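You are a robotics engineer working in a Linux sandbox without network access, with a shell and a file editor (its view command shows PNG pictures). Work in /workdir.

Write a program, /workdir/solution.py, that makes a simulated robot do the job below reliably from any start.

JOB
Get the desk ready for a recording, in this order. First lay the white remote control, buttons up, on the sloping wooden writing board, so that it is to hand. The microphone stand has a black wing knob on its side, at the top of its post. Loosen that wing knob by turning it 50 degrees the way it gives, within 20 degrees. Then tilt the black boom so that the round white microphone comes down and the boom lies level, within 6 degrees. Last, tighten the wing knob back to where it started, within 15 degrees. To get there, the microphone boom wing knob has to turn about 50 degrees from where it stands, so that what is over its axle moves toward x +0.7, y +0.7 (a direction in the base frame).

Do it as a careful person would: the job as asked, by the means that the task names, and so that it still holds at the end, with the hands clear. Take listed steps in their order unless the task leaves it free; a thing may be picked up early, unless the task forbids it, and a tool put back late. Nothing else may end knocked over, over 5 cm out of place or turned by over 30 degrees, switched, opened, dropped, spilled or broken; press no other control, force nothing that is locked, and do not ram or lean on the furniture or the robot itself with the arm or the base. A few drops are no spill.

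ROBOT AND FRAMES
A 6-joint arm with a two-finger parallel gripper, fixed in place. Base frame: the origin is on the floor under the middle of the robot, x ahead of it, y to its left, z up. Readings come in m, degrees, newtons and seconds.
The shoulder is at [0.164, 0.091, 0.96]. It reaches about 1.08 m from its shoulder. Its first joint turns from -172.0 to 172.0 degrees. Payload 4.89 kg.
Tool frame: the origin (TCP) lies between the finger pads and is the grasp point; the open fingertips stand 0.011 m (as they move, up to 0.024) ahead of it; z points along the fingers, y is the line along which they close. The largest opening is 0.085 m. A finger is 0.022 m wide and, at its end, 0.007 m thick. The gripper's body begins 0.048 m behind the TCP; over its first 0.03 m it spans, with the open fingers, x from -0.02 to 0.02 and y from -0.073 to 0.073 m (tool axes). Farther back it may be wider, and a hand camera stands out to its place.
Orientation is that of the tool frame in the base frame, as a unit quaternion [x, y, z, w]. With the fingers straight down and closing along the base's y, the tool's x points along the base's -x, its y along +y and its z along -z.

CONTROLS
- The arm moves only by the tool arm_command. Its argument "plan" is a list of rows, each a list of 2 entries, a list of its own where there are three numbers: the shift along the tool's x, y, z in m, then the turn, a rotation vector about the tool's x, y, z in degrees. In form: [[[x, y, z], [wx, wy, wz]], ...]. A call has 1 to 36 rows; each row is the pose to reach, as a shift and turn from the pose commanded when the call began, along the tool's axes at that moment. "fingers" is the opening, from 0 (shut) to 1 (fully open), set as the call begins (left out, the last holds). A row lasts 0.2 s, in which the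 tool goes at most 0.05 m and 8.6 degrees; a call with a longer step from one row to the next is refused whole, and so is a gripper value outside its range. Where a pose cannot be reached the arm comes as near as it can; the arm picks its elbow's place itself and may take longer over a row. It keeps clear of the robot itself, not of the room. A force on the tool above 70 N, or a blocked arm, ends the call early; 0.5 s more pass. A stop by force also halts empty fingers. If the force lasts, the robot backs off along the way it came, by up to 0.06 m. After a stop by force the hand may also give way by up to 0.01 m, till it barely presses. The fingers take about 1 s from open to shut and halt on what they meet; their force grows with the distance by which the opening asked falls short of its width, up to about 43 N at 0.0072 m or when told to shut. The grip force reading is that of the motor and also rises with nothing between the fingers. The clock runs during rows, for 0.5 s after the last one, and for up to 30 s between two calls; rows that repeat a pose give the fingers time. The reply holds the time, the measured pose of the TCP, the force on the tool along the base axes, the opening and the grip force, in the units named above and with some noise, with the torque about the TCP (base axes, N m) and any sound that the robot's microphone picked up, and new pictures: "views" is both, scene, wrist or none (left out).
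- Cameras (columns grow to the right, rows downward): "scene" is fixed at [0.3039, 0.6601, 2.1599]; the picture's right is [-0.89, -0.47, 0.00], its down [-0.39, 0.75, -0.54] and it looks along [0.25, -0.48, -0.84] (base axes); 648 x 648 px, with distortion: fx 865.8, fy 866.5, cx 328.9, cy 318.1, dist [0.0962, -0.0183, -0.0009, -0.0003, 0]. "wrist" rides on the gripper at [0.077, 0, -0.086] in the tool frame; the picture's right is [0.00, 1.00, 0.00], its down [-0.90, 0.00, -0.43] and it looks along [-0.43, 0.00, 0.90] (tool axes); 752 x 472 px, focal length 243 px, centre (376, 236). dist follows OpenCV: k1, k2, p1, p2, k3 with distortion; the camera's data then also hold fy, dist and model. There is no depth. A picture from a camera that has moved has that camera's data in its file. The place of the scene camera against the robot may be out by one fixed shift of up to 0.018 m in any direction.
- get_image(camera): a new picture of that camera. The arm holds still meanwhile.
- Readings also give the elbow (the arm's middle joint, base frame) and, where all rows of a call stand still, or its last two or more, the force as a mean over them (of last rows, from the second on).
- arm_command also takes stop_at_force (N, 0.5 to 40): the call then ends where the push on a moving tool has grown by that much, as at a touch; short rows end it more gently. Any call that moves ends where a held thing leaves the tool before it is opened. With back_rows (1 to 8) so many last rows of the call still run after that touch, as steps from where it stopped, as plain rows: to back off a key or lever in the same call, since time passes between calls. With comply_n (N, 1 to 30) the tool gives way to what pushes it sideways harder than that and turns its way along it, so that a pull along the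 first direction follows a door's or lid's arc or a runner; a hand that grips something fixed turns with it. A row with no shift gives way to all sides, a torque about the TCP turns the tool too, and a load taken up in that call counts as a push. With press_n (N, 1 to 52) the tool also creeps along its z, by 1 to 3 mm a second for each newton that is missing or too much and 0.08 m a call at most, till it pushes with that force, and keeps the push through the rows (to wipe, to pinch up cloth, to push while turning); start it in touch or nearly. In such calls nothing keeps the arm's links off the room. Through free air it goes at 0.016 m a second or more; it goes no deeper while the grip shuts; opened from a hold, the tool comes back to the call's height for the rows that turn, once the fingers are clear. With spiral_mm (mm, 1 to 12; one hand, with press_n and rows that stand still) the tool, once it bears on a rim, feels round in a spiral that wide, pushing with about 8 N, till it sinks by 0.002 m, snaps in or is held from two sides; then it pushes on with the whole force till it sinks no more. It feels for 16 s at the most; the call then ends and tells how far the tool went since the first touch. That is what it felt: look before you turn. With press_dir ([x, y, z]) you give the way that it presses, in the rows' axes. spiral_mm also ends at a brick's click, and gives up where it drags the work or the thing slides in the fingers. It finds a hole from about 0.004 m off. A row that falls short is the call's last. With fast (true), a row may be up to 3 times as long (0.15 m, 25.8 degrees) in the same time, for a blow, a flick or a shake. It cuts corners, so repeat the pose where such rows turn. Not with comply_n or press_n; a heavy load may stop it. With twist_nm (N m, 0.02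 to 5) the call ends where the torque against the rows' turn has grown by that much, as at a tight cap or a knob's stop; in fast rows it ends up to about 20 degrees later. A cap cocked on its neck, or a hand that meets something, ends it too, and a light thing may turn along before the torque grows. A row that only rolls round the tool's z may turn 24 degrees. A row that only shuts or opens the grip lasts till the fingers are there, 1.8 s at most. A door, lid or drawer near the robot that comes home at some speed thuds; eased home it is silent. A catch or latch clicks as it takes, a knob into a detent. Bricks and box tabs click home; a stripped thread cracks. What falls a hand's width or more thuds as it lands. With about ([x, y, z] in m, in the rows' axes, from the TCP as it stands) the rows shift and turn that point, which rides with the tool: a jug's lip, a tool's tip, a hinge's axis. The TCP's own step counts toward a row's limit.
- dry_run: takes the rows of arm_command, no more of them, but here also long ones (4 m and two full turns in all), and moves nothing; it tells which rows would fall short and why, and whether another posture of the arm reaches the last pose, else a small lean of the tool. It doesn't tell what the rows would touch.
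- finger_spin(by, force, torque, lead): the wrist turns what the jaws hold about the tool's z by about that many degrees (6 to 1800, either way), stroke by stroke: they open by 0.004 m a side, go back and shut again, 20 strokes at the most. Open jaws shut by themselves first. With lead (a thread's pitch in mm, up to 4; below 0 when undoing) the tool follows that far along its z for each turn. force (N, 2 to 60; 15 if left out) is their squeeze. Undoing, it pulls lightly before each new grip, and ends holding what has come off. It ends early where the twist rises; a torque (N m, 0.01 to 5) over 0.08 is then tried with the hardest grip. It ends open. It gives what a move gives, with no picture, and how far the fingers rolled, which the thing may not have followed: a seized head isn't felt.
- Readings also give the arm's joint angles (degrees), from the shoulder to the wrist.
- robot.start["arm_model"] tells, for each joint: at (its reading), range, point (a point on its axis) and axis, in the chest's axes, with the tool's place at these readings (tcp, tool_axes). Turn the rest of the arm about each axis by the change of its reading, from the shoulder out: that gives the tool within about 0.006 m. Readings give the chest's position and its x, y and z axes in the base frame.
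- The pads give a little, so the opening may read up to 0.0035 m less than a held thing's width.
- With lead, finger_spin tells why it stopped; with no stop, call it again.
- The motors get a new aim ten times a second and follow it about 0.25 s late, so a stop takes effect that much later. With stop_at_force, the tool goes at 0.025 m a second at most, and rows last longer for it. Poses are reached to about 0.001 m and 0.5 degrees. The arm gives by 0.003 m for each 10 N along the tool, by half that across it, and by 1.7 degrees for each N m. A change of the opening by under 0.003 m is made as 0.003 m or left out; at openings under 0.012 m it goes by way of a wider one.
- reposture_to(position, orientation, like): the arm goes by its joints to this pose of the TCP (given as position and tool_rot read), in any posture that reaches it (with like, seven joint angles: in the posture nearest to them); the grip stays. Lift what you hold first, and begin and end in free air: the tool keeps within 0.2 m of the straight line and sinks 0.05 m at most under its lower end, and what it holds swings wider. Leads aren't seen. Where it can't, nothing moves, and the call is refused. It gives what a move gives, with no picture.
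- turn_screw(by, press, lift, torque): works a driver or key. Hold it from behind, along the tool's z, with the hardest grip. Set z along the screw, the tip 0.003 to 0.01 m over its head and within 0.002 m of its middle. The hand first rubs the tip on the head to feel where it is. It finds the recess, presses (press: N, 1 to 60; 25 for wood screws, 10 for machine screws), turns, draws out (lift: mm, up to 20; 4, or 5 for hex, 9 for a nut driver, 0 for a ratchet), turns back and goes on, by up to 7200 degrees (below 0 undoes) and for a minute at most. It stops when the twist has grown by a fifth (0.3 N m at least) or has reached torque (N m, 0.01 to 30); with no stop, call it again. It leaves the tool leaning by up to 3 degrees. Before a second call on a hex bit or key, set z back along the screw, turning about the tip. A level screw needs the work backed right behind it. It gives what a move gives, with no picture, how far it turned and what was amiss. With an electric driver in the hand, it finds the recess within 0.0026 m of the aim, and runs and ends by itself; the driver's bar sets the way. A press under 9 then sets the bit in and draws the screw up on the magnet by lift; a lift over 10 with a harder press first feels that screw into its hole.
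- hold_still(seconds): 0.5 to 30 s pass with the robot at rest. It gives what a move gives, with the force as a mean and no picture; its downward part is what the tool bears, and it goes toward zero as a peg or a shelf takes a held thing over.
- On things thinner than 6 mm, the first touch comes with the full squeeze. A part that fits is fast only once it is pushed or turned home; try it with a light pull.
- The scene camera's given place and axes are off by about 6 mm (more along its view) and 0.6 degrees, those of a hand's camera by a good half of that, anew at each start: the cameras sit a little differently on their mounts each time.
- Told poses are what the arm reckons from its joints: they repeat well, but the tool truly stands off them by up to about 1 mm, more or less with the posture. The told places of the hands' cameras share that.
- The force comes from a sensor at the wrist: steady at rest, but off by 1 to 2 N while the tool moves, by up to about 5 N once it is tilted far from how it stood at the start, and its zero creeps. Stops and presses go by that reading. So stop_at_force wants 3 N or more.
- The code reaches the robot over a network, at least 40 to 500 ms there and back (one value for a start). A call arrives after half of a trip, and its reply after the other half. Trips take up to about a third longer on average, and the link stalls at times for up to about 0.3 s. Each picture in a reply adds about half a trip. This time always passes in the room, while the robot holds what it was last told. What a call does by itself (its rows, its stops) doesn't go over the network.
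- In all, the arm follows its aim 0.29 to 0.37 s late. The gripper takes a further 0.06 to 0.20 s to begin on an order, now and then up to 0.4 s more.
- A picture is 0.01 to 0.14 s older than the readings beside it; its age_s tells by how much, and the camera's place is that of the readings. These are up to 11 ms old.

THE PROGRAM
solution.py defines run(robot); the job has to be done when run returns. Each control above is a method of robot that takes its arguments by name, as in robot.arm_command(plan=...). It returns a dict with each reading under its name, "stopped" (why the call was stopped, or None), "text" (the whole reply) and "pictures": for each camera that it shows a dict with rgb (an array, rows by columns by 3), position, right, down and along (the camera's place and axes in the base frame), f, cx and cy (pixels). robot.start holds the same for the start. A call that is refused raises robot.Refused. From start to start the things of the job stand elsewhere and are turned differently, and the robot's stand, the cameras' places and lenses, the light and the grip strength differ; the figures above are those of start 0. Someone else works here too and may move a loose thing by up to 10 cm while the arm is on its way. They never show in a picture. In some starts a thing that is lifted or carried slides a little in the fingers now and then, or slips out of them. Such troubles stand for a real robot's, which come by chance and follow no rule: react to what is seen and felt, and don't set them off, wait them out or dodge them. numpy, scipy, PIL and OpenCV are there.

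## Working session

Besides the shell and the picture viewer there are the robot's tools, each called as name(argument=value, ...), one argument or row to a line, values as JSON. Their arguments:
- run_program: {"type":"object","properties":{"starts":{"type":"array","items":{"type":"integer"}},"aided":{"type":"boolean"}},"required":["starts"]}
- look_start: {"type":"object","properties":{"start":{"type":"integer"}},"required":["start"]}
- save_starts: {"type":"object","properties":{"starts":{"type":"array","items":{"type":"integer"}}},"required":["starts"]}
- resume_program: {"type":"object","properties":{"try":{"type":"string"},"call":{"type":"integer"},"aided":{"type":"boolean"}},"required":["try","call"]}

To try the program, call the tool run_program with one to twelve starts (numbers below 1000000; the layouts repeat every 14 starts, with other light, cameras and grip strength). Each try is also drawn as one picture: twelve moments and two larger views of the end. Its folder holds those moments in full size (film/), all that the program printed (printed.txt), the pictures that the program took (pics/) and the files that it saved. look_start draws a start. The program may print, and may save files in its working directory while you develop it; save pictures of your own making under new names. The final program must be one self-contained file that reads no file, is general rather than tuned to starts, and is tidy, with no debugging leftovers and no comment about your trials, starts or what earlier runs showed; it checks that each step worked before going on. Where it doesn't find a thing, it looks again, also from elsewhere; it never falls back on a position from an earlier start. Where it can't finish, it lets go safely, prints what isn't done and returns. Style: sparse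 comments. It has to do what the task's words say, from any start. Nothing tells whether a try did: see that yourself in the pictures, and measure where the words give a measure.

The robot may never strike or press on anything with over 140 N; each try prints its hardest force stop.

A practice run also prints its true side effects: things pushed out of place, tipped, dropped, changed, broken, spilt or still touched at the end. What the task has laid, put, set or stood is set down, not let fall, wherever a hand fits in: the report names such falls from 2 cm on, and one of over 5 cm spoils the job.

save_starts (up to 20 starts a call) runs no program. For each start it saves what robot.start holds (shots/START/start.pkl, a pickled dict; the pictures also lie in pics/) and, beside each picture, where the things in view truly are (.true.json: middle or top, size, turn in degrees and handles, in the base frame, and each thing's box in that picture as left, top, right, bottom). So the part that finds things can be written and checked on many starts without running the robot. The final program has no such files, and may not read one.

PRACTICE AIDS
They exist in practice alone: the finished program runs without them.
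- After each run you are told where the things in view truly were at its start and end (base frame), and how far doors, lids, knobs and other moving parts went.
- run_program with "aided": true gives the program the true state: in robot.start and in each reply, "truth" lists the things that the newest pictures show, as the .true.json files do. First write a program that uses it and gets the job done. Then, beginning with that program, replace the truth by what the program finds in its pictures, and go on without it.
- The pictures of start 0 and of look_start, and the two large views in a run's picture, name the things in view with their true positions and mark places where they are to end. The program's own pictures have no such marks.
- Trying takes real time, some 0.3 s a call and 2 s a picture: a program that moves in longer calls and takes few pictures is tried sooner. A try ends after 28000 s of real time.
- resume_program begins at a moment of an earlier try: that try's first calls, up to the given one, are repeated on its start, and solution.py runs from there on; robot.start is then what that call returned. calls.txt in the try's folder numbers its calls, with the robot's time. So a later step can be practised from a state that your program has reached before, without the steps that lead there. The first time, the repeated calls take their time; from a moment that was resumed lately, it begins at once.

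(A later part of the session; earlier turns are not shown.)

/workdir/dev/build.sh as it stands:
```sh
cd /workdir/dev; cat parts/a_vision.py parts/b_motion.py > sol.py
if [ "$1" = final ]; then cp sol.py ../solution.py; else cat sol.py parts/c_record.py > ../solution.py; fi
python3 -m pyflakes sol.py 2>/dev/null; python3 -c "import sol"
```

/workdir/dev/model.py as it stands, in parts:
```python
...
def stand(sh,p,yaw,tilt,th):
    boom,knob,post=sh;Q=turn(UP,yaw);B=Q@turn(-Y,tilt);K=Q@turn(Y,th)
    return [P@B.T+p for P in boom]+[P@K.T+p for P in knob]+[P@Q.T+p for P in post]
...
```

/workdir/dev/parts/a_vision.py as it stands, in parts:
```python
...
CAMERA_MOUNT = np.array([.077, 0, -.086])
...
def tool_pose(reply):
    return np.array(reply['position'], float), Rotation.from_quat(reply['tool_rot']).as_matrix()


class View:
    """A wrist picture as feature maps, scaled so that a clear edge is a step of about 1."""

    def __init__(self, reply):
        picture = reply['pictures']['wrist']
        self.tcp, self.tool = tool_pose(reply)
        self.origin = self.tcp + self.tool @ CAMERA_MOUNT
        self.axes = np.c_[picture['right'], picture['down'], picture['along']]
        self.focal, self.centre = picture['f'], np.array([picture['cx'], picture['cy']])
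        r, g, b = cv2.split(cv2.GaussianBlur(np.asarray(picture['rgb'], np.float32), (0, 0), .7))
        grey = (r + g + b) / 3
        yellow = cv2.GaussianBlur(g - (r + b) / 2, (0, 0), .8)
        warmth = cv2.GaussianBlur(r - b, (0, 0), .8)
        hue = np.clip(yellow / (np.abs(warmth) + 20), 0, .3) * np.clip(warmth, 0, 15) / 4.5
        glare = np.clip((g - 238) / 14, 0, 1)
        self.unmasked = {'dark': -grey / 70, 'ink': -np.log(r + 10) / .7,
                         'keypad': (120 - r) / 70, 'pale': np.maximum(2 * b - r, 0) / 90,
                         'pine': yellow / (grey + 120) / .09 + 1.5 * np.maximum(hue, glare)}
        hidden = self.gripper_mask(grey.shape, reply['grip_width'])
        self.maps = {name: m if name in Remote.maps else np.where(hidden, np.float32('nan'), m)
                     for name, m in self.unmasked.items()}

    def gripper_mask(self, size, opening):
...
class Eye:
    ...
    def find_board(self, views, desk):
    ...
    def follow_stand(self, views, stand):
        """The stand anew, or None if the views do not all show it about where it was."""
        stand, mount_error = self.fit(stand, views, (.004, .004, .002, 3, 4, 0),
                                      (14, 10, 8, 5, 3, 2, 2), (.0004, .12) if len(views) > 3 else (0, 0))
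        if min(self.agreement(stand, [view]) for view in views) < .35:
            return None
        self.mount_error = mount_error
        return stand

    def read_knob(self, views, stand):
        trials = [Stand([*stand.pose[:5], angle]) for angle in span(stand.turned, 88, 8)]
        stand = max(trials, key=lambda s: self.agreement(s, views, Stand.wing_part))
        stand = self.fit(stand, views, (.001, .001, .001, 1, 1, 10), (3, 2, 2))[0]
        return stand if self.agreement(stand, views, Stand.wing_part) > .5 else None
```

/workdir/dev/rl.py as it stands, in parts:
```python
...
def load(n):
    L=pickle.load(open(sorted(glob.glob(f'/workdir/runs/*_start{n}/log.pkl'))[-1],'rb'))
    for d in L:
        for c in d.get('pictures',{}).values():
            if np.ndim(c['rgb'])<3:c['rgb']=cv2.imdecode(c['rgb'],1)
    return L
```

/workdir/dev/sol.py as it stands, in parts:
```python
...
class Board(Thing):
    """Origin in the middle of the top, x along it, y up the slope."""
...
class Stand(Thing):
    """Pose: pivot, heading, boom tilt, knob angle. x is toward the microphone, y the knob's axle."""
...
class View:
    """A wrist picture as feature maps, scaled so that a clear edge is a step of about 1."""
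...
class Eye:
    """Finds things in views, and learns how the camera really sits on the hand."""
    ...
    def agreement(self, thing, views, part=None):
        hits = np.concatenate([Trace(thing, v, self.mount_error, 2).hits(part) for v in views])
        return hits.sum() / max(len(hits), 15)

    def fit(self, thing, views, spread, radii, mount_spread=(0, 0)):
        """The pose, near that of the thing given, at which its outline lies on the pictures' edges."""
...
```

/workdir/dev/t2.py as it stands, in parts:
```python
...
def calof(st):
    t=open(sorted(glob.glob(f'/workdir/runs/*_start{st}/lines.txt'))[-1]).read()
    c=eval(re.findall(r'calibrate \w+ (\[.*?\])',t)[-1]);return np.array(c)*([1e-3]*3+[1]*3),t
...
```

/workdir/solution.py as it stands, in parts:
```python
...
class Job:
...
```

```bash
cd /workdir/dev && grep -n -A1 -E "measure_stand|approach_stand|search" /workdir/runs/012*start4013/lines.txt | grep -v '^--' | cut -c1-200 | head -70; nproc
```

```text
3:1 t7 search<survey p[0.5998, -0.1698, 1.2801] F[-0.6, 0.5, 0.4] w0.0851 0.1 PIC  
4:2 t10 search<survey p[0.5298, 0.0802, 1.279] F[-0.9, 0.5, 0.4] w0.0851 0.2 PIC  
5-    find_stand [0.6195, 0.2633, 0.9806] [45.1, 24.7, 0.0] [0.88, 0.82]
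33:17 t70 approach_stand<loosen_knob p[0.5853, 0.1147, 1.2219] F[-0.4, -0.7, 0.3] w0.0851 0.1 PIC  
34-    follow_stand [0.6202, 0.2631, 0.9804] [44.8, 25.1, 0.0] [0.77]
35:18 t72 measure_stand<approach_stand p[0.5977, 0.284, 1.1406] F[-0.4, -0.6, 0.1] w0.0851 0.0 PIC  
36-    follow_stand [0.6205, 0.2637, 0.9804] [44.8, 25.0, 0.0] [0.97]
37:19 t75 measure_stand<approach_stand p[0.479, 0.2929, 1.0804] F[-1.9, 1.6, 1.0] w0.0851 0.1 PIC  
38-    follow_stand [0.6206, 0.2638, 0.9796] [44.7, 25.0, 0.0] [0.96, 0.6]
39:20 t78 measure_stand<approach_stand p[0.486, 0.2432, 1.0553] F[-2.2, 1.9, 0.8] w0.0851 0.1 PIC  
40-    follow_stand [0.6205, 0.2638, 0.9801] [44.6, 24.9, 0.0] [0.96, 0.6, 0.61]
41:21 t81 measure_stand<approach_stand p[0.5615, 0.3231, 1.0251] F[-0.1, -0.1, -0.8] w0.0851 0.1 PIC  
42-    follow_stand None
43:22 t84 rise<search p[0.5616, 0.3235, 1.2238] F[0.1, -0.1, -0.8] w0.0851 0.1   
44:23 t88 search<approach_stand p[0.5991, -0.1696, 1.2818] F[-1.4, 0.8, 0.3] w0.0851 0.1 PIC  
45:24 t91 search<approach_stand p[0.5308, 0.0802, 1.2798] F[-1.0, 0.3, 0.4] w0.0851 0.1 PIC  
46-    find_stand [0.6194, 0.2632, 0.9805] [45.0, 24.8, 0.0] [0.86, 0.81]
47:25 t94 approach_stand<loosen_knob p[0.5846, 0.1142, 1.2206] F[-1.0, -0.4, 0.3] w0.0851 0.0 PIC  
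48-    follow_stand [0.6201, 0.2631, 0.9805] [44.9, 25.0, 0.0] [0.73]
49:26 t97 measure_stand<approach_stand p[0.5985, 0.2841, 1.1397] F[-0.8, -1.1, 0.0] w0.0851 0.0 PIC  
50-    follow_stand [0.6205, 0.2635, 0.9804] [44.8, 25.2, 0.0] [0.96]
51:27 t100 measure_stand<approach_stand p[0.4789, 0.2923, 1.0804] F[-2.0, 1.6, 1.5] w0.0851 0.1 PIC  
52-    follow_stand [0.6207, 0.2637, 0.9797] [44.7, 25.0, 0.0] [0.97, 0.61]
53:28 t103 measure_stand<approach_stand p[0.4867, 0.243, 1.0552] F[-2.2, 2.3, 0.9] w0.0851 0.0 PIC  
54-    follow_stand [0.6206, 0.2638, 0.98] [44.7, 25.0, 0.0] [0.97, 0.62, 0.6]
55:29 t106 measure_stand<approach_stand p[0.5615, 0.3232, 1.0255] F[0.2, -0.6, -0.6] w0.0851 0.1 PIC  
56-    follow_stand None
57:30 t109 rise<search p[0.5615, 0.3237, 1.2246] F[0.4, -0.1, -0.9] w0.0851 0.1   
58:31 t113 search<approach_stand p[0.5994, -0.1708, 1.2807] F[-1.1, 0.9, 0.3] w0.0851 0.0 PIC  
59:32 t116 search<approach_stand p[0.5303, 0.0806, 1.2802] F[-1.1, 0.4, 0.2] w0.0851 0.1 PIC  
60-    find_stand [0.6197, 0.2631, 0.9802] [45.2, 24.6, 0.0] [0.89, 0.8]
61:33 t119 approach_stand<loosen_knob p[0.5846, 0.1146, 1.2198] F[-0.8, -0.1, 0.2] w0.0851 0.0 PIC  
62-    follow_stand [0.6201, 0.2632, 0.98] [44.9, 24.9, 0.0] [0.76]
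63:34 t122 measure_stand<approach_stand p[0.5988, 0.2846, 1.1406] F[-0.6, -0.5, -0.4] w0.0851 0.1 PIC  
64-    follow_stand [0.621, 0.2636, 0.9802] [44.8, 24.9, 0.0] [0.97]
65:35 t124 measure_stand<approach_stand p[0.4791, 0.2919, 1.08] F[-1.9, 1.8, 1.2] w0.0851 0.2 PIC  
66-    follow_stand [0.6209, 0.2636, 0.9798] [44.7, 25.0, 0.0] [0.96, 0.61]
67:36 t128 measure_stand<approach_stand p[0.4864, 0.2433, 1.0549] F[-2.0, 1.9, 1.0] w0.0851 0.0 PIC  
68-    follow_stand [0.6208, 0.2637, 0.98] [44.8, 25.1, 0.0] [0.96, 0.63, 0.62]
69:37 t131 measure_stand<approach_stand p[0.5618, 0.3223, 1.0256] F[-0.1, -0.3, -0.4] w0.0851 0.1 PIC  
70-    follow_stand [0.621, 0.2634, 0.9805] [44.8, 25.3, 0.0] [0.96, 0.62, 0.62, 0.79]
80:44 t151 measure_stand<inspect p[0.5621, 0.3231, 1.0258] F[0.3, 0.1, -0.5] w0.0851 0.0 PIC  
81-    follow_stand [0.6208, 0.264, 0.9806] [45.1, 25.0, 49.3] [0.81]
82:45 t154 measure_stand<inspect p[0.4866, 0.242, 1.0556] F[-1.9, 2.1, 0.5] w0.0851 0.1 PIC  
83-    follow_stand [0.6209, 0.2637, 0.9805] [45.1, 25.0, 49.3] [0.82, 0.62]
84:46 t157 measure_stand<inspect p[0.4794, 0.2921, 1.0805] F[-2.1, 1.8, 0.5] w0.0851 0.1 PIC  
85-    follow_stand [0.6208, 0.2637, 0.9804] [44.8, 24.8, 49.3] [0.83, 0.61, 0.65]
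86:47 t160 measure_stand<inspect p[0.5998, 0.2853, 1.1394] F[-0.7, -0.1, -0.4] w0.0851 0.1 PIC  
87-    follow_stand [0.621, 0.2634, 0.9804] [44.8, 25.0, 49.3] [0.82, 0.61, 0.63, 0.96]
103:61 t191 measure_stand<inspect p[0.5997, 0.2838, 1.1403] F[-0.4, -0.2, -0.6] w0.0851 0.1 PIC  
104-    follow_stand [0.6211, 0.2632, 0.98] [44.4, -0.5, 51.4] [0.98]
105:62 t194 measure_stand<inspect p[0.4802, 0.2932, 1.08] F[-1.9, 1.5, 0.9] w0.0851 0.1 PIC  
106-    follow_stand [0.6209, 0.2633, 0.9802] [44.5, 0.8, 51.4] [0.98, 0.53]
107:63 t197 measure_stand<inspect p[0.4854, 0.2433, 1.0551] F[-2.1, 2.3, 0.9] w0.0851 0.1 PIC  
108-    follow_stand [0.6209, 0.2633, 0.9803] [44.6, 0.9, 51.4] [0.97, 0.53, 0.56]
109:64 t200 measure_stand<inspect p[0.5622, 0.3223, 1.0257] F[-0.1, -0.1, -0.6] w0.0851 0.1 PIC  
110-    follow_stand [0.621, 0.2634, 0.9806] [44.6, 1.0, 51.4] [0.97, 0.52, 0.58, 0.87]
120:71 t221 measure_stand<inspect p[0.5626, 0.3234, 1.0257] F[0.1, 0.0, -0.8] w0.0851 0.1 PIC  
121-    follow_stand [0.6201, 0.2639, 0.9811] [44.9, 0.7, 0.3] [0.86]
122:72 t224 measure_stand<inspect p[0.4854, 0.2425, 1.0552] F[-1.6, 2.1, 0.4] w0.0851 0.0 PIC  
123-    follow_stand [0.6205, 0.2634, 0.981] [44.7, 0.8, 0.3] [0.86, 0.56]
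124:73 t227 measure_stand<inspect p[0.4794, 0.2927, 1.0812] F[-2.5, 1.5, 0.7] w0.0851 0.1 PIC  
125-    follow_stand [0.6207, 0.2634, 0.981] [44.3, 0.6, 0.3] [0.86, 0.54, 0.57]
126:74 t230 measure_stand<inspect p[0.5992, 0.2847, 1.1401] F[-0.9, 0.2, -0.5] w0.0851 0.0 PIC  
127-    follow_stand [0.6207, 0.2637, 0.9808] [44.6, 0.8, 0.3] [0.85, 0.55, 0.57, 0.96]
129:75 t233 rise<search p[0.5998, 0.2843, 1.2802] F[-0.6, -0.2, -0.6] w0.0851 0.0   
130:76 t237 search<find_board_and_remote p[0.5986, -0.17, 1.2814] F[-1.6, 1.0, 0.1] w0.0851 0.0 PIC  
131:77 t240 search<find_board_and_remote p[0.5296, 0.0799, 1.2792] F[-1.1, 0.7, 0.0] w0.0851 0.1 PIC  
132-    find_board [0.9651, -0.3294, 0.7505] [309.0, 0.5, 10.5] [0.99, 0.9]
2
```

```bash
cd /workdir/dev && cat > t15.py <<'E'
import sol,rl,dr,re,numpy as np,cv2
from t2 import calof
np.set_printoptions(precision=4,suppress=True,linewidth=200)
st=4013
L=rl.load(st);E=sol.Eye();E.mount_error,t=calof(st)
print(E.mount_error)
rng=np.random.default_rng(0)
for idx in ((18,19,20,21),(26,27,28,29)):
  V=[sol.View(L[i]) for i in idx]
  for k in range(8):
    s0=sol.Stand(np.array([0.6205,0.2638,0.9801,44.6,24.9,0])+rng.normal(size=6)*[.0002,.0002,.0002,.1,.1,0])
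    s,m=E.fit(s0,V,(.004,.004,.002,3,4,0),(14,10,8,5,3,2,2),(.0004,.12))
    a=[round(float(E.agreement(s,[v])),2) for v in V]
    E2=sol.Eye();E2.mount_error=m
    print(s.pose,m,a,[round(float(E2.agreement(s,[v])),2) for v in V])
E
python3 t15.py
```

```text
[-0.0017  0.0015 -0.0013 -0.1    -0.     -0.1   ]
[ 0.6209  0.2633  0.9803 44.7453 25.0623  0.    ] [-0.002   0.0015 -0.0014 -0.0565 -0.1205 -0.1887] [0.9, 0.16, 0.62, 0.61] [0.96, 0.6, 0.62, 0.8]
[ 0.6209  0.2633  0.9803 44.7453 25.0569  0.    ] [-0.002   0.0015 -0.0014 -0.0549 -0.1213 -0.1892] [0.9, 0.17, 0.62, 0.61] [0.96, 0.6, 0.62, 0.8]
[ 0.6209  0.2633  0.9803 44.7441 25.0558  0.    ] [-0.002   0.0015 -0.0014 -0.0545 -0.1219 -0.1893] [0.9, 0.16, 0.62, 0.61] [0.96, 0.6, 0.62, 0.8]
[ 0.6209  0.2633  0.9803 44.7451 25.061   0.    ] [-0.002   0.0015 -0.0014 -0.056  -0.1204 -0.1892] [0.9, 0.16, 0.62, 0.61] [0.96, 0.6, 0.62, 0.8]
[ 0.6209  0.2633  0.9803 44.7436 25.0599  0.    ] [-0.002   0.0015 -0.0014 -0.0554 -0.1218 -0.1888] [0.9, 0.17, 0.62, 0.61] [0.96, 0.6, 0.62, 0.8]
[ 0.6209  0.2633  0.9803 44.7446 25.0609  0.    ] [-0.002   0.0015 -0.0014 -0.0558 -0.1215 -0.1887] [0.9, 0.16, 0.62, 0.61] [0.96, 0.6, 0.62, 0.8]
[ 0.6209  0.2633  0.9803 44.7462 25.0635  0.    ] [-0.002   0.0015 -0.0014 -0.0563 -0.1212 -0.1889] [0.9, 0.16, 0.62, 0.61] [0.96, 0.6, 0.62, 0.8]
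[ 0.6209  0.2633  0.9803 44.7451 25.0628  0.    ] [-0.002   0.0015 -0.0014 -0.0562 -0.1214 -0.189 ] [0.9, 0.16, 0.62, 0.61] [0.96, 0.6, 0.62, 0.8]
[ 0.621   0.2633  0.9807 44.7859 25.1685  0.    ] [-0.002   0.0016 -0.0014 -0.0861 -0.1474 -0.1741] [0.89, 0.18, 0.48, 0.61] [0.96, 0.62, 0.59, 0.78]
[ 0.621   0.2633  0.9807 44.7858 25.1681  0.    ] [-0.002   0.0016 -0.0014 -0.086  -0.1474 -0.1739] [0.89, 0.18, 0.48, 0.61] [0.96, 0.62, 0.59, 0.78]
[ 0.621   0.2633  0.9807 44.7824 25.1624  0.    ] [-0.002   0.0016 -0.0014 -0.0861 -0.147  -0.1726] [0.89, 0.18, 0.48, 0.61] [0.96, 0.62, 0.59, 0.79]
[ 0.621   0.2633  0.9807 44.7858 25.1688  0.    ] [-0.002   0.0016 -0.0014 -0.0862 -0.1472 -0.174 ] [0.89, 0.18, 0.48, 0.61] [0.96, 0.62, 0.59, 0.78]
[ 0.621   0.2633  0.9807 44.7827 25.1623  0.    ] [-0.002   0.0016 -0.0014 -0.0861 -0.1469 -0.1728] [0.89, 0.18, 0.48, 0.6] [0.96, 0.62, 0.59, 0.79]
[ 0.621   0.2633  0.9807 44.7856 25.1676  0.    ] [-0.002   0.0016 -0.0014 -0.0861 -0.1474 -0.1738] [0.89, 0.18, 0.48, 0.61] [0.96, 0.62, 0.59, 0.78]
[ 0.621   0.2633  0.9807 44.7866 25.1687  0.    ] [-0.002   0.0016 -0.0014 -0.0861 -0.1473 -0.174 ] [0.89, 0.18, 0.48, 0.61] [0.96, 0.62, 0.59, 0.78]
[ 0.621   0.2633  0.9807 44.7853 25.1664  0.    ] [-0.002   0.0016 -0.0014 -0.0855 -0.1473 -0.1738] [0.89, 0.18, 0.48, 0.61] [0.96, 0.62, 0.59, 0.78]
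```

```bash
cd /workdir/dev && python3 - <<'E'
p='parts/a_vision.py';s=open(p).read()
old=s[s.index("        stand, mount_error = self.fit(stand, views, (.004, .004, .002, 3, 4, 0),"):s.index("    def read_knob")]
new='''        refined = Eye()
        stand, refined.mount_error = self.fit(stand, views, (.004, .004, .002, 3, 4, 0),
                                              (14, 10, 8, 5, 3, 2, 2), (.0004, .12))
        if min(refined.agreement(stand, [view]) for view in views) < .3:
            return None
        if len(views) > 3:
            self.mount_error = refined.mount_error
        return stand

'''
open(p,'w').write(s.replace(old,new))
E
sh build.sh
cat > t16.py <<'E'
import sol,rl,re,glob,numpy as np,sys
from t2 import calof
def one(st):
    L=rl.load(st);E=sol.Eye();E.mount_error,t=calof(st);out=[];V=[];stand=None;prev=None;mins=[]
    ls=t.splitlines();last=None
    for k,l in enumerate(ls):
        m=re.match(r'(\d+) t\d+ (\S+)',l)
        if m:last=int(m[1]);tag=m[2];continue
        s=l.strip()
        if s.startswith('find_stand ['):
            a=re.findall(r'\[.*?\]',l);stand=sol.Stand(eval(a[0])+eval(a[1]))
        if s.startswith('follow_stand'):
            a=re.findall(r'\[.*?\]',l);n=len(eval(a[2])) if a else len(V)+1
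            if n==1:V=[]
            V.append(sol.View(L[last]))
            if a and n==1:
                ref=eval(a[1]);stand=sol.Stand([*stand.pose[:4],ref[1]+1,ref[2]])
            r=E.follow_stand(V,stand)
            if r is None:out.append(f'{last}:None');continue
            e=sol.Eye();_,e.mount_error=E.fit(r,V,(.004,.004,.002,3,4,0),(3,2,2),(.0004,.12))
            mins.append(min(e.agreement(r,[v]) for v in V))
            if a:
                d=r.pose-np.array(eval(a[0])+eval(a[1]))
                if np.abs(d[:3]).max()>.001 or np.abs(d[3:]).max()>.7:out.append(f'{last}:{np.round(d*([1e3]*3+[1]*3),1)}')
            if tag.startswith('measure'):stand=r
    return f'{st} min {min(mins):.2f} cal {np.round(E.mount_error*([1e3]*3+[1]*3),1)} {out}'
if __name__=='__main__':
    from multiprocessing import Pool
    for o in Pool(2).imap(one,[int(a) for a in sys.argv[1:]]):print(o,flush=True)
E
time python3 t16.py 1001 2003 3007 4013 5021 6029 7039 8053 9067 10079 11093 12101
```

```text
1001 min 0.55 cal [ 2.4  1.8  3.1 -0.1 -0.2  0. ] ['23:[ 0.8  0.4  0.1 -0.1  1.3  0. ]']
2003 min 0.53 cal [ 1.4  2.5 -7.5  0.2 -0.1 -0.2] []
3007 min 0.53 cal [ 2.5  1.4 -2.2  0.1 -0.1 -0.3] ['35:[ 0.   0.1 -0.   0.1  0.7  0. ]']
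4013 min 0.52 cal [-1.6  1.6 -1.2 -0.1 -0.2 -0.2] ['48:[ 0.1  0.2 -0.1 -0.   1.4  0. ]']
5021 min 0.55 cal [ 0.2 -1.1  1.  -0.1  0.1 -0.1] []
6029 min 0.48 cal [-1.4  1.4  2.2  0.   0.1 -0.2] ['33:[ 0.1  0.1 -0.1  0.1  0.9  0. ]']
7039 min 0.53 cal [ 2.5 -0.2  3.8 -0.1  0.2 -0.2] []
8053 min 0.52 cal [ 1.4 -2.4  5.3 -0.1 -0.1 -0.1] ['18:[ 0.3 -0.3  0.3 -0.2  0.8  0. ]']
9067 min 0.54 cal [ 2.3  5.  -0.5 -0.1 -0.1 -0. ] []
10079 min 0.55 cal [ 4.5 -1.4  2.8  0.1  0.1  0.3] []
11093 min 0.56 cal [-0.5 -0.1 -3.9  0.  -0.1 -0.2] ['20:[-0.2 -0.1  0.3 -0.2  0.9  0. ]']
12101 min 0.53 cal [-3.1  2.5 -8.1  0.1 -0.1  0.1] ['20:[ 0.2 -0.2  0.1 -0.2  1.   0. ]']
real	0m21.738s
user	0m41.322s
sys	0m0.750s
```

```bash
cd /workdir/dev && cat > parts/e_shift.py <<'E'

# ---- development test: the first estimate of one thing is put 10 cm off, as if it had been moved since
_run2 = run
def run(robot):
    seed = int(abs(robot.start['pictures']['wrist']['rgb'][100:140, 100:140].astype(int).sum()))
    rng = np.random.default_rng(seed)
    which = WHICH
    a = rng.uniform(0, 2 * np.pi); d = .1 * np.array([np.cos(a), np.sin(a), 0])
    print('shift', which, np.round(d, 3))
    def moved(t): return type(t)([*(t.place + d), *t.pose[3:]])
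    done = []
    if which == 'stand':
        f = Job.survey
        def survey(s):
            f(s); s.stand = moved(s.stand)
        Job.survey = survey
    else:
        f = Job.find_board_and_remote
        def fb(s, fresh):
            r = f(s, fresh)
            if done: return r
            done.append(1)
            if which == 'remote': return moved(r)
            s.board = moved(s.board); return r
        Job.find_board_and_remote = fb
    try: _run2(robot)
    finally:
        if which == 'stand': Job.survey = f
        else: Job.find_board_and_remote = f
E
sh build.sh; (echo "WHICH='board'"; cat parts/e_shift.py) >> ../solution.py; python3 -c "import ast;ast.parse(open('/workdir/solution.py').read())"; cat /workdir/shots/0/*scene*.true.json 2>/dev/null | head -c 2500; ls /workdir/shots | head -3; ls /workdir/shots/0
```

```text
0
1
10
pics
start.pkl
```

run_program(
  starts=[0,1,2,3,4,5],
)

```text
start 0: the program ran to its end; ended at 205 s after 83 calls; force stops 0; side effects: none; picture: runs/013_start0/film.png
truly, at the start (base frame, m): white remote control middle [0.801, -0.051, 0.715], turned 72.0 degrees; wooden writing slope middle [1.016, -0.336, 0.742], turned -55.0 degrees; microphone boom wing knob middle [0.635, 0.25, 0.979], turned to 0.0 degrees (shut 0.0, open 90.0); microphone boom middle [0.674, 0.236, 1.013], turned to 25.0 degrees (shut 0.0, open 35.0)
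truly, at the end (base frame, m): white remote control middle [0.989, -0.38, 0.748], turned 39.0 degrees; wooden writing slope middle [1.028, -0.346, 0.742], turned -51.0 degrees; microphone boom wing knob middle [0.635, 0.25, 0.979], turned to 1.8 degrees (shut 0.0, open 90.0); microphone boom middle [0.683, 0.244, 1.003], turned to 1.3 degrees (shut 0.0, open 35.0); microphone boom swivel middle [0.656, 0.229, 0.977], turned to -0.4 degrees (shut 0.0, open 60.0)
truly, parts that move: microphone boom wing knob turns from 0 (shut) to 90 (open) degrees: 0 at the start, 0 to 49.9 on the way, 1.8 at the end; microphone boom turns from 0 (shut) to 35 (open) degrees: 25 at the start, 1.3 to 25 on the way, 1.3 at the end; microphone boom swivel turns from 0 (shut) to 60 (open) degrees: -0 at the start, -0.7 to -0 on the way, -0.4 at the end; pop filter turns from 0 (shut) to 45 (open) degrees: 0 at the start, 0 to 0 on the way, 0 at the end; microphone turns from 0 (shut) to 30 (open) degrees: -0 at the start, -0.3 to -0 on the way, -0.3 at the end; white remote's mode button slides from 0 (shut) to 1 (open) mm: -0 at the start, -0 to -0 on the way, -0 at the end; white remote's cooler button slides from 0 (shut) to 1 (open) mm: -0 at the start, -0 to -0 on the way, -0 at the end; white remote's warmer button slides from 0 (shut) to 1 (open) mm: -0 at the start, -0 to -0 on the way, -0 at the end
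shift board [ 0.011 -0.099  0.   ]
The remote lies on the board, the boom is level and the knob is tight.

start 1: the program ran to its end; ended at 194 s after 67 calls; force stops 0; side effects: none; picture: runs/013_start1/film.png
truly, at the start (base frame, m): white remote control middle [0.801, 0.02, 0.715], turned 72.0 degrees; wooden writing slope middle [0.982, -0.277, 0.741], turned -41.0 degrees; microphone boom wing knob middle [0.635, 0.32, 0.979], turned to 0.0 degrees (shut 0.0, open 90.0); microphone boom middle [0.674, 0.307, 1.013], turned to 25.0 degrees (shut 0.0, open 35.0); microphone boom swivel middle [0.656, 0.3, 0.977], turned to -0.0 degrees (shut 0.0, open 60.0)
truly, at the end (base frame, m): white remote control middle [0.876, -0.245, 0.747], turned 49.0 degrees; wooden writing slope middle [0.982, -0.277, 0.741], turned -41.0 degrees; microphone boom wing knob middle [0.635, 0.321, 0.979], turned to 1.5 degrees (shut 0.0, open 90.0); microphone boom middle [0.683, 0.315, 1.003], turned to 0.7 degrees (shut 0.0, open 35.0); microphone boom swivel middle [0.655, 0.3, 0.977], turned to -0.7 degrees (shut 0.0, open 60.0)
truly, parts that move: microphone boom wing knob turns from 0 (shut) to 90 (open) degrees: 0 at the start, 0 to 49.6 on the way, 1.5 at the end; microphone boom turns from 0 (shut) to 35 (open) degrees: 25 at the start, 0.7 to 25 on the way, 0.7 at the end; microphone boom swivel turns from 0 (shut) to 60 (open) degrees: -0 at the start, -0.7 to -0 on the way, -0.7 at the end; white remote's mode button slides from 0 (shut) to 1 (open) mm: -0 at the start, -0 to -0 on the way, -0 at the end; white remote's cooler button slides from 0 (shut) to 1 (open) mm: -0 at the start, -0 to -0 on the way, -0 at the end;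 white remote's warmer button slides from 0 (shut) to 1 (open) mm: -0 at the start, -0 to -0 on the way, -0 at the end; white remote's on button slides from 0 (shut) to 1 (open) mm: -0 at the start, -0 to -0 on the way, -0 at the end; blue key fob's button slides from 0 (shut) to 4 (open) mm: -0 at the start, -0 to -0 on the way, -0 at the end
shift board [-0.067  0.074  0.   ]
The remote lies on the board, the boom is level and the knob is tight.

start 2: the program ran to its end; ended at 202 s after 75 calls; force stops 0; side effects: none; picture: runs/013_start2/film.png
truly, at the start (base frame, m): white remote control middle [0.73, -0.051, 0.715], turned 72.0 degrees; wooden writing slope middle [0.963, -0.378, 0.741], turned -50.0 degrees; microphone boom wing knob middle [0.565, 0.249, 0.979], turned to 0.0 degrees (shut 0.0, open 90.0); microphone boom middle [0.603, 0.236, 1.013], turned to 25.0 degrees (shut 0.0, open 35.0)
truly, at the end (base frame, m): white remote control middle [1.001, -0.348, 0.764], turned 40.0 degrees; wooden writing slope middle [0.963, -0.378, 0.741], turned -50.0 degrees; microphone boom wing knob middle [0.565, 0.25, 0.979], turned to 1.4 degrees (shut 0.0, open 90.0); microphone boom middle [0.612, 0.244, 1.003], turned to 0.6 degrees (shut 0.0, open 35.0); microphone boom swivel middle [0.585, 0.229, 0.977], turned to -0.1 degrees (shut 0.0, open 60.0)
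truly, parts that move: microphone boom wing knob turns from 0 (shut) to 90 (open) degrees: 0 at the start, 0 to 49.7 on the way, 1.4 at the end; microphone boom turns from 0 (shut) to 35 (open) degrees: 25 at the start, 0.6 to 25 on the way, 0.6 at the end; microphone boom swivel turns from 0 (shut) to 60 (open) degrees: -0 at the start, -0.2 to -0 on the way, -0.1 at the end; pop filter turns from 0 (shut) to 45 (open) degrees: 0 at the start, 0 to 0 on the way, -0 at the end; microphone turns from 0 (shut) to 30 (open) degrees: -0 at the start, -0.3 to -0 on the way, -0.3 at the end; white remote's mode button slides from 0 (shut) to 1 (open) mm: -0 at the start, -0 to -0 on the way, -0 at the end; white remote's cooler button slides from 0 (shut) to 1 (open) mm: -0 at the start, -0 to -0 on the way, -0 at the end; white remote's warmer button slides from 0 (shut) to 1 (open) mm: -0 at the start, -0 to -0 on the way, -0 at the end
shift board [0.077 0.064 0.   ]
The remote lies on the board, the boom is level and the knob is tight.

start 3: the program ran to its end; ended at 252 s after 90 calls; force stops 0; side effects: none; picture: runs/013_start3/film.png
truly, at the start (base frame, m): white remote control middle [0.765, -0.016, 0.715], turned 72.0 degrees; wooden writing slope middle [1.038, -0.403, 0.742], turned -65.0 degrees; microphone boom wing knob middle [0.6, 0.285, 0.979], turned to 0.0 degrees (shut 0.0, open 90.0); microphone boom middle [0.639, 0.271, 1.013], turned to 25.0 degrees (shut 0.0, open 35.0); microphone boom swivel middle [0.62, 0.265, 0.977], turned to -0.0 degrees (shut 0.0, open 60.0); microphone lead loop middle [0.715, 0.406, 1.074]; microphone back plug middle [0.735, 0.431, 1.103], turned -45.0 degrees; microphone middle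 [0.774, 0.393, 1.117], turned to -0.0 degrees (shut 0.0, open 30.0); pop filter middle [0.812, 0.345, 1.127], turned to 0.0 degrees (shut 0.0, open 45.0)
truly, at the end (base frame, m): white remote control middle [0.971, -0.391, 0.743], turned 35.0 degrees; wooden writing slope middle [1.071, -0.409, 0.743], turned -55.0 degrees; microphone boom wing knob middle [0.6, 0.285, 0.979], turned to 0.5 degrees (shut 0.0, open 90.0); microphone boom middle [0.648, 0.28, 1.003], turned to 0.5 degrees (shut 0.0, open 35.0); microphone boom swivel middle [0.62, 0.265, 0.977], turned to -0.1 degrees (shut 0.0, open 60.0)
truly, parts that move: microphone boom wing knob turns from 0 (shut) to 90 (open) degrees: 0 at the start, 0 to 49.4 on the way, 0.5 at the end; microphone boom turns from 0 (shut) to 35 (open) degrees: 25 at the start, 0.5 to 25 on the way, 0.5 at the end; microphone boom swivel turns from 0 (shut) to 60 (open) degrees: -0 at the start, -0.1 to 0.1 on the way, -0.1 at the end; microphone turns from 0 (shut) to 30 (open) degrees: -0 at the start, -0.4 to -0 on the way, -0.4 at the end; pop filter turns from 0 (shut) to 45 (open) degrees: 0 at the start, 0 to 0 on the way, 0 at the end; white remote's mode button slides from 0 (shut) to 1 (open) mm: -0 at the start, -0 to -0 on the way, -0 at the end; white remote's warmer button slides from 0 (shut) to 1 (open) mm: -0 at the start, -0 to -0 on the way, -0 at the end; white remote's cooler button slides from 0 (shut) to 1 (open) mm: -0 at the start, -0 to -0 on the way, -0 at the end
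shift board [ 0.  -0.1  0. ]
The remote lies on the board, the boom is level and the knob is tight.

start 4: the program ran to its end; ended at 233 s after 82 calls; force stops 0; side effects: none; picture: runs/013_start4/film.png
truly, at the start (base frame, m): white remote control middle [0.765, 0.055, 0.715], turned 72.0 degrees; wooden writing slope middle [1.0, -0.22, 0.742], turned -50.0 degrees; microphone boom wing knob middle [0.6, 0.356, 0.979], turned to 0.0 degrees (shut 0.0, open 90.0); microphone boom middle [0.639, 0.342, 1.013], turned to 25.0 degrees (shut 0.0, open 35.0); microphone boom swivel middle [0.62, 0.335, 0.977], turned to -0.0 degrees (shut 0.0, open 60.0); microphone lead loop middle [0.715, 0.477, 1.074]
truly, at the end (base frame, m): white remote control middle [1.009, -0.286, 0.747], turned 52.0 degrees; wooden writing slope middle [1.04, -0.241, 0.743], turned -38.0 degrees; microphone boom wing knob middle [0.6, 0.356, 0.979], turned to 1.3 degrees (shut 0.0, open 90.0); microphone boom middle [0.648, 0.351, 1.003], turned to 0.6 degrees (shut 0.0, open 35.0); microphone boom swivel middle [0.62, 0.335, 0.977], turned to -0.1 degrees (shut 0.0, open 60.0)
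truly, parts that move: microphone boom wing knob turns from 0 (shut) to 90 (open) degrees: 0 at the start, 0 to 49.6 on the way, 1.3 at the end; microphone boom turns from 0 (shut) to 35 (open) degrees: 25 at the start, 0.6 to 25 on the way, 0.6 at the end; microphone boom swivel turns from 0 (shut) to 60 (open) degrees: -0 at the start, -0.1 to 0.1 on the way, -0.1 at the end; white remote's mode button slides from 0 (shut) to 1 (open) mm: -0 at the start, -0 to -0 on the way, -0 at the end; white remote's cooler button slides from 0 (shut) to 1 (open) mm: -0 at the start, -0 to -0 on the way, -0 at the end; white remote's warmer button slides from 0 (shut) to 1 (open) mm: -0 at the start, -0 to -0 on the way, -0 at the end; white remote's on button slides from 0 (shut) to 1 (open) mm: -0 at the start, -0 to -0 on the way, -0 at the end; blue key fob's button slides from 0 (shut) to 4 (open) mm: -0 at the start, -0 to -0 on the way, -0 at the end
shift board [ 0.017 -0.099  0.   ]
The remote lies on the board, the boom is level and the knob is tight.

start 5: the program ran to its end; ended at 196 s after 76 calls; force stops 0; side effects: none; picture: runs/013_start5/film.png
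truly, at the start (base frame, m): white remote control middle [0.73, 0.02, 0.715], turned 72.0 degrees; wooden writing slope middle [0.956, -0.323, 0.741], turned -35.0 degrees; microphone boom wing knob middle [0.565, 0.32, 0.979], turned to 0.0 degrees (shut 0.0, open 90.0); microphone boom middle [0.603, 0.306, 1.013], turned to 25.0 degrees (shut 0.0, open 35.0); microphone boom swivel middle [0.585, 0.3, 0.977], turned to -0.0 degrees (shut 0.0, open 60.0); microphone lead loop middle [0.679, 0.441, 1.074]; microphone back plug middle [0.699, 0.467, 1.103], turned -45.0 degrees; microphone middle [0.738, 0.429, 1.117], turned to -0.0 degrees (shut 0.0, open 30.0)
truly, at the end (base frame, m): white remote control middle [0.952, -0.444, 0.738], turned 55.0 degrees; wooden writing slope middle [0.981, -0.346, 0.741], turned -31.0 degrees; microphone boom wing knob middle [0.565, 0.32, 0.979], turned to 0.0 degrees (shut 0.0, open 90.0); microphone boom middle [0.612, 0.315, 1.003], turned to 0.7 degrees (shut 0.0, open 35.0); microphone boom swivel middle [0.585, 0.3, 0.977], turned to -0.1 degrees (shut 0.0, open 60.0)
truly, parts that move: microphone boom wing knob turns from 0 (shut) to 90 (open) degrees: 0 at the start, 0 to 49.5 on the way, 0 at the end; microphone boom turns from 0 (shut) to 35 (open) degrees: 25 at the start, 0.7 to 25 on the way, 0.7 at the end; microphone boom swivel turns from 0 (shut) to 60 (open) degrees: -0 at the start, -0.1 to -0 on the way, -0.1 at the end; microphone turns from 0 (shut) to 30 (open) degrees: -0 at the start, -0.3 to -0 on the way, -0.3 at the end; pop filter turns from 0 (shut) to 45 (open) degrees: 0 at the start, 0 to 0 on the way, 0 at the end; white remote's mode button slides from 0 (shut) to 1 (open) mm: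 -0 at the start, -0 to -0 on the way, -0 at the end; white remote's cooler button slides from 0 (shut) to 1 (open) mm: -0 at the start, -0 to -0 on the way, -0 at the end; white remote's warmer button slides from 0 (shut) to 1 (open) mm: -0 at the start, -0 to -0 on the way, -0 at the end
shift board [ 0.049 -0.087  0.   ]
The remote lies on the board, the boom is level and the knob is tight.
```

```bash
cd /workdir/dev && grep -E "hop|set_down|sees_board|find_board|find_remote" /workdir/runs/013_start4/lines.txt | cut -c1-170 | head -24; cat > t17.py <<'E'
import sol,rl,re,glob,numpy as np,sys
from t2 import calof
def one(st):
    L=rl.load(st);E=sol.Eye();E.mount_error,t=calof(st);out=[];rng=np.random.default_rng(st)
    board=None
    for l in t.splitlines():
        s=l.strip();m=re.match(r'(\d+) t\d+ (\S+)',l)
        if s.startswith('find_board ['):
            a=re.findall(r'\[.*?\]',l);board=sol.Board(eval(a[0])+eval(a[1]))
        if m and 'PIC' in l and board and re.match('grip_remote|hop|set_fingers<grip',m[2]):
            v=sol.View(L[int(m[1])])
            def sc(b):
                b=E.fit(b,[v],(.004,.004,.001,1,.3,.3),(10,7,5,3,2))[0];return E.agreement(b,[v])
            w=[]
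            for k in range(8):
                a=k*np.pi/4+rng.uniform(0,.8);d=rng.uniform(.03,.1)
                w.append(sc(sol.Board(board.pose+[d*np.cos(a),d*np.sin(a),0,0,0,0])))
            out.append(f'{m[2][:3]} {sc(board):.2f}/{max(w):.2f}')
    return f'{st} '+' | '.join(out)
if __name__=='__main__':
    from multiprocessing import Pool
    for o in Pool(2).imap(one,[int(a) for a in sys.argv[1:]]):print(o,flush=True)
E
python3 t17.py 1001 2003 3007 4013 5021 6029 7039 8053 9067 10079 11093 12101
```

```text
    find_board [1.0008, -0.2245, 0.748] [309.6, 0.1, 10.3] [0.8, 0.77]
    find_remote [0.7672, 0.0525, 0.7066] [-18.4, 0.6, -0.0] [0.93]
    find_remote [0.7652, 0.0545, 0.7065] [-18.5, 0.0, -0.4] [0.9]
    find_remote [0.7652, 0.0548, 0.707] [-18.4, -0.1, 0.2] [0.82]
7 t30 hop<carry p[0.7572, 0.058, 0.7525] F[0.4, -0.3, -1.2] w0.0405 20.6   
8 t35 hop<carry p[0.7707, -0.0496, 0.7523] F[-1.0, 2.8, -0.2] w0.0405 20.7 PIC  
9 t39 hop<carry p[0.7758, -0.1025, 0.7543] F[-1.3, 2.1, -1.2] w0.0405 20.7 PIC  
10 t41 hop<carry p[0.7761, -0.103, 0.7813] F[0.5, 0.2, -0.7] w0.0405 21.2   
11 t47 hop<carry p[0.8439, -0.1889, 0.7808] F[0.1, 0.4, -0.6] w0.0405 20.5 PIC  
12 t53 hop<carry p[0.9111, -0.2757, 0.7804] F[0.0, -0.1, -0.4] w0.0405 20.9 PIC  
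13 t58 hop<carry p[0.9703, -0.3499, 0.7796] F[0.1, 0.3, -0.3] w0.0405 20.6 PIC  
14 t62 set_down<carry p[0.97, -0.3503, 0.7584] F[0.1, -0.3, -0.2] w0.0405 20.6   
15 t63 set_down<carry p[0.9695, -0.3504, 0.7534] F[0.2, -0.4, 0.7] w0.0405 20.5  stopped in row 5: the force on the tool changed by as much a 
16 t65 set_down<carry p[0.9696, -0.3505, 0.7531] F[0.2, -0.4, 0.9] w0.0405 20.5  stopped in row 4: the force on the tool changed by as much a 
    sees_board False
21 t76 search<find_board_and_remote p[0.5996, -0.1693, 1.2797] F[0.4, -0.2, 0.5] w0.0853 0.1 PIC  
22 t79 search<find_board_and_remote p[0.5295, 0.0797, 1.2807] F[0.5, -0.4, 0.4] w0.0853 0.0 PIC  
    find_board [1.0409, -0.2467, 0.7477] [321.4, -0.1, 10.2] [0.74, 0.71]
    find_remote [0.9789, -0.3565, 0.7248] [-50.5, 2.6, 10.0] [0.95]
    find_remote [0.9783, -0.3533, 0.7246] [-50.6, 2.3, 10.1] [0.9]
    find_remote [0.9783, -0.3536, 0.7248] [-50.7, 2.2, 10.4] [0.87]
27 t100 hop<carry p[0.9702, -0.3514, 0.7787] F[0.3, -0.3, -0.5] w0.0405 20.6   
28 t104 hop<carry p[1.0011, -0.2832, 0.7783] F[0.6, -0.4, -0.5] w0.0405 20.9 PIC  
29 t107 set_down<carry p[1.0012, -0.284, 0.7678] F[0.2, -0.5, 1.4] w0.0405 21.1  stopped in row 9: the force on the tool changed by as much a 
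1001 gri 0.90/0.81 | gri 1.00/0.89 | set 0.00/0.00 | hop 0.00/0.09 | hop 0.00/0.01 | hop 0.39/0.33 | hop 0.73/0.23 | hop 0.00/0.00
2003 gri 0.77/0.43 | gri 0.80/0.30 | set 0.33/0.44 | gri 0.80/0.54 | gri 0.68/0.41 | set 0.53/0.33 | hop 0.00/0.16 | hop 0.00/0.09 | hop 0.54/0.44 | hop 0.98/1.00 | hop 0.00/0.07
3007 gri 0.94/0.36 | gri 0.74/0.57 | set 0.00/0.00 | hop 0.00/0.00 | hop 0.00/0.02 | hop 0.52/0.35 | hop 0.83/0.29 | hop 0.00/0.05
4013 gri 0.88/0.54 | gri 0.92/0.66 | set 0.27/0.27 | hop 0.00/0.08 | hop 0.63/0.54 | hop 0.97/0.19 | hop 0.00/0.03
5021 gri 0.85/0.51 | gri 0.95/0.65 | set 0.13/0.00 | hop 0.00/0.00 | hop 0.57/0.42 | hop 0.32/0.72 | hop 0.00/0.00
6029 gri 1.00/0.58 | gri 1.00/0.71 | set 0.67/0.00 | hop 0.00/0.00 | hop 0.70/0.37 | hop 1.00/0.02 | hop 0.00/0.00
7039 gri 0.75/0.65 | gri 0.71/0.58 | set 0.00/0.00 | hop 0.00/0.02 | hop 0.00/0.09 | hop 0.51/0.09 | hop 0.21/0.16 | hop 0.00/0.04
8053 gri 0.96/0.31 | gri 0.00/0.00 | set 0.00/0.00 | hop 0.00/0.00 | hop 0.70/0.40 | hop 0.87/0.80 | hop 0.00/0.23
9067 gri 0.75/0.61 | gri 0.39/0.73 | set 0.81/0.00 | hop 0.00/0.02 | hop 0.55/0.49 | hop 0.98/0.40 | hop 0.00/0.20
10079 gri 0.82/0.74 | gri 0.00/0.00 | set 0.00/0.00 | hop 0.00/0.00 | hop 0.00/0.00 | hop 0.53/0.34 | hop 0.97/0.08 | hop 0.00/0.03
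11093 gri 0.88/0.71 | gri 1.00/1.00 | set 0.00/0.00 | hop 0.00/0.00 | hop 0.00/0.04 | hop 0.58/0.38 | hop 1.00/0.41 | hop 0.00/0.24
12101 gri 0.80/0.23 | gri 1.00/0.91 | set 0.00/0.00 | hop 0.00/0.00 | hop 0.00/0.00 | hop 0.68/0.24 | hop 1.00/1.00 | hop 0.00/0.09
```

View /workdir/start0/pics/000_scene.png

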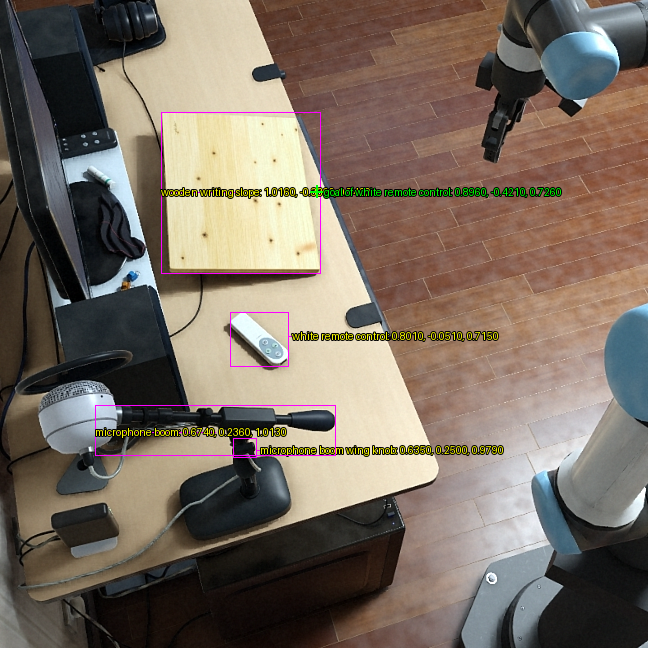

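```bash
cd /workdir && cat start0/pics/000_scene.json; ls shots | tr '\n' ' '; python3 - <<'E'
import pickle
s=pickle.load(open('/workdir/shots/0/start.pkl','rb'))
print({k:(v if k!='rgb' else v.shape) for k,v in s['pictures']['scene'].items()})
E
ls shots/0/pics
```

```text
{"position": [0.3039, 0.6601, 2.1599], "right": [-0.885, -0.4656, 0.0], "down": [-0.3927, 0.7463, -0.5374], "along": [0.2502, -0.4756, -0.8433], "f": 865.8, "cx": 328.9, "cy": 318.1, "fy": 866.5, "dist": [0.0962, -0.0183, -0.0009, -0.0003, 0], "model": "radial", "age_s": 0.028}0 1 10 11 12 13 14 15 16 17 18 19 2 3 4 5 6 7 8 9 {'position': array([0.3039, 0.6601, 2.1599]), 'right': array([-0.885 , -0.4656,  0.    ]), 'down': array([-0.3927,  0.7463, -0.5374]), 'along': array([ 0.2502, -0.4756, -0.8433]), 'f': 865.8, 'cx': 328.9, 'cy': 318.1, 'fy': 866.5, 'dist': array([ 0.0962, -0.0183, -0.0009, -0.0003,  0.    ]), 'model': 'radial', 'age_s': 0.028, 'rgb': (648, 648, 3)}
000_scene.json
000_scene.png
000_scene.true.json
000_wrist.json
000_wrist.png
000_wrist.true.json
```

```bash
cd /workdir/dev && cp -r parts parts_v12 && python3 - <<'E'
p='parts/a_vision.py';s=open(p).read()
s=s.replace('''    """A wrist picture as feature maps, scaled so that a clear edge is a step of about 1."""

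    def __init__(self, reply):
        picture = reply['pictures']['wrist']
        self.tcp, self.tool = tool_pose(reply)
        self.origin = self.tcp + self.tool @ CAMERA_MOUNT
''','''    """A picture as feature maps, scaled so that a clear edge is a step of about 1."""

    def __init__(self, reply, camera='wrist'):
        picture, on_hand = reply['pictures'][camera], camera == 'wrist'
        self.tcp, self.tool = tool_pose(reply)
        self.origin = self.tcp + self.tool @ CAMERA_MOUNT if on_hand else np.array(picture['position'])
''').replace("hidden = self.gripper_mask(grey.shape, reply['grip_width'])","hidden = on_hand and self.gripper_mask(grey.shape, reply['grip_width'])")
open(p,'w').write(s)
E
sh build.sh
cat > t18.py <<'E'
import sol,pickle,json,numpy as np,time
np.set_printoptions(precision=3,suppress=True,linewidth=200)
def one(n):
    s=pickle.load(open(f'/workdir/shots/{n}/start.pkl','rb'));T=json.load(open(f'/workdir/shots/{n}/pics/000_scene.true.json'))
    T=T if isinstance(T,list) else T.get('things',T)
    tb=[t for t in T if 'slope' in t['name'] and 'goal' not in t['name']][0]
    v=sol.View(s,'scene');E=sol.Eye();t0=time.process_time();b=E.find_board([v],.707);dt=time.process_time()-t0
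    c=s['pictures']['scene']
    return f"{n} {c['position']} f{c['f']} {c.get('dist')} {c.get('model')} "+('None' if b is None else f"{b.pose} {E.agreement(b,[v]):.2f}")+f" {tb.get('middle')} {dt:.1f}s"
if __name__=='__main__':
    from multiprocessing import Pool
    for o in Pool(2).imap(one,range(20)):print(o,flush=True)
E
python3 t18.py
```

```text
0 [0.304 0.66  2.16 ] f865.8 [ 0.096 -0.018 -0.001 -0.     0.   ] radial [  1.051  -0.341   0.749 304.139  -0.449   9.979] 0.66 None 0.8s
1 [0.371 0.677 1.712] f785.6 [ 0.096 -0.018 -0.001 -0.     0.   ] radial [  0.981  -0.28    0.749 318.673  -0.361   9.575] 0.80 None 0.8s
2 [0.324 0.523 1.836] f684.7 [ 0.096 -0.018 -0.001 -0.     0.   ] radial [  0.998  -0.392   0.749 309.312  -0.548   9.836] 0.73 None 0.8s
3 [ 0.266 -0.695  1.942] f506.9 [ 0.096 -0.018 -0.001 -0.     0.   ] radial None None 0.8s
4 [0.564 0.733 1.774] f548.8 [ 0.096 -0.018 -0.001 -0.     0.   ] radial [  1.025  -0.204   0.749 310.871  -0.032   9.644] 0.78 None 0.8s
5 [0.39  0.738 1.7  ] f659.7 [ 0.096 -0.018 -0.001 -0.     0.   ] radial None None 0.8s
6 [0.41  0.787 1.643] f674.1 [ 0.096 -0.018 -0.001 -0.     0.   ] radial [  0.939  -0.281   0.749 308.341  -0.205  10.132] 0.55 None 0.8s
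7 [0.327 0.577 1.817] f702.8 [ 0.096 -0.018 -0.001 -0.     0.   ] radial [  0.922  -0.361   0.749 322.317  -0.064   9.505] 0.69 None 0.7s
8 [0.555 0.623 1.817] f601.0 [ 0.096 -0.018 -0.001 -0.     0.   ] radial None None 0.8s
9 [-0.024  0.49   1.625] f780.0 [ 0.096 -0.018 -0.001 -0.     0.   ] radial [  0.964  -0.352   0.749 309.463   0.294  10.033] 0.77 None 0.8s
10 [0.294 0.673 1.693] f774.4 [ 0.096 -0.018 -0.001 -0.     0.   ] radial [  1.078  -0.355   0.749 314.394  -0.296  10.309] 0.67 None 0.8s
11 [0.362 0.614 1.75 ] f789.2 [ 0.096 -0.018 -0.001 -0.     0.   ] radial [  1.034  -0.335   0.748 323.25   -0.331  10.479] 0.77 None 0.7s
12 [0.441 0.537 1.879] f693.4 [ 0.096 -0.018 -0.001 -0.     0.   ] radial [  1.025  -0.369   0.749 305.888  -0.067  10.208] 0.61 None 0.7s
13 [-0.015 -0.998  2.061] f625.4 [ 0.096 -0.018 -0.001 -0.     0.   ] radial None None 0.7s
14 [0.696 0.555 1.872] f501.5 [ 0.096 -0.018 -0.001 -0.     0.   ] radial [  1.015  -0.335   0.749 305.584  -0.155  10.116] 0.63 None 0.7s
15 [-0.053  0.859  1.8  ] f865.8 [ 0.096 -0.018 -0.001 -0.     0.   ] radial [  0.985  -0.281   0.749 318.579  -0.021   9.99 ] 0.94 None 0.7s
16 [0.569 0.602 1.823] f527.4 [ 0.096 -0.018 -0.001 -0.     0.   ] radial None None 0.7s
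17 [0.252 0.843 2.053] f865.8 [ 0.096 -0.018 -0.001 -0.     0.   ] radial [  1.045  -0.423   0.749 294.84    0.031  10.307] 0.77 None 0.7s
18 [0.578 0.618 1.874] f560.3 [ 0.096 -0.018 -0.001 -0.     0.   ] radial None None 0.7s
19 [0.405 0.678 1.771] f672.5 [ 0.096 -0.018 -0.001 -0.     0.   ] radial [  0.957  -0.329   0.749 323.747  -0.523   9.959] 0.67 None 0.7s
```

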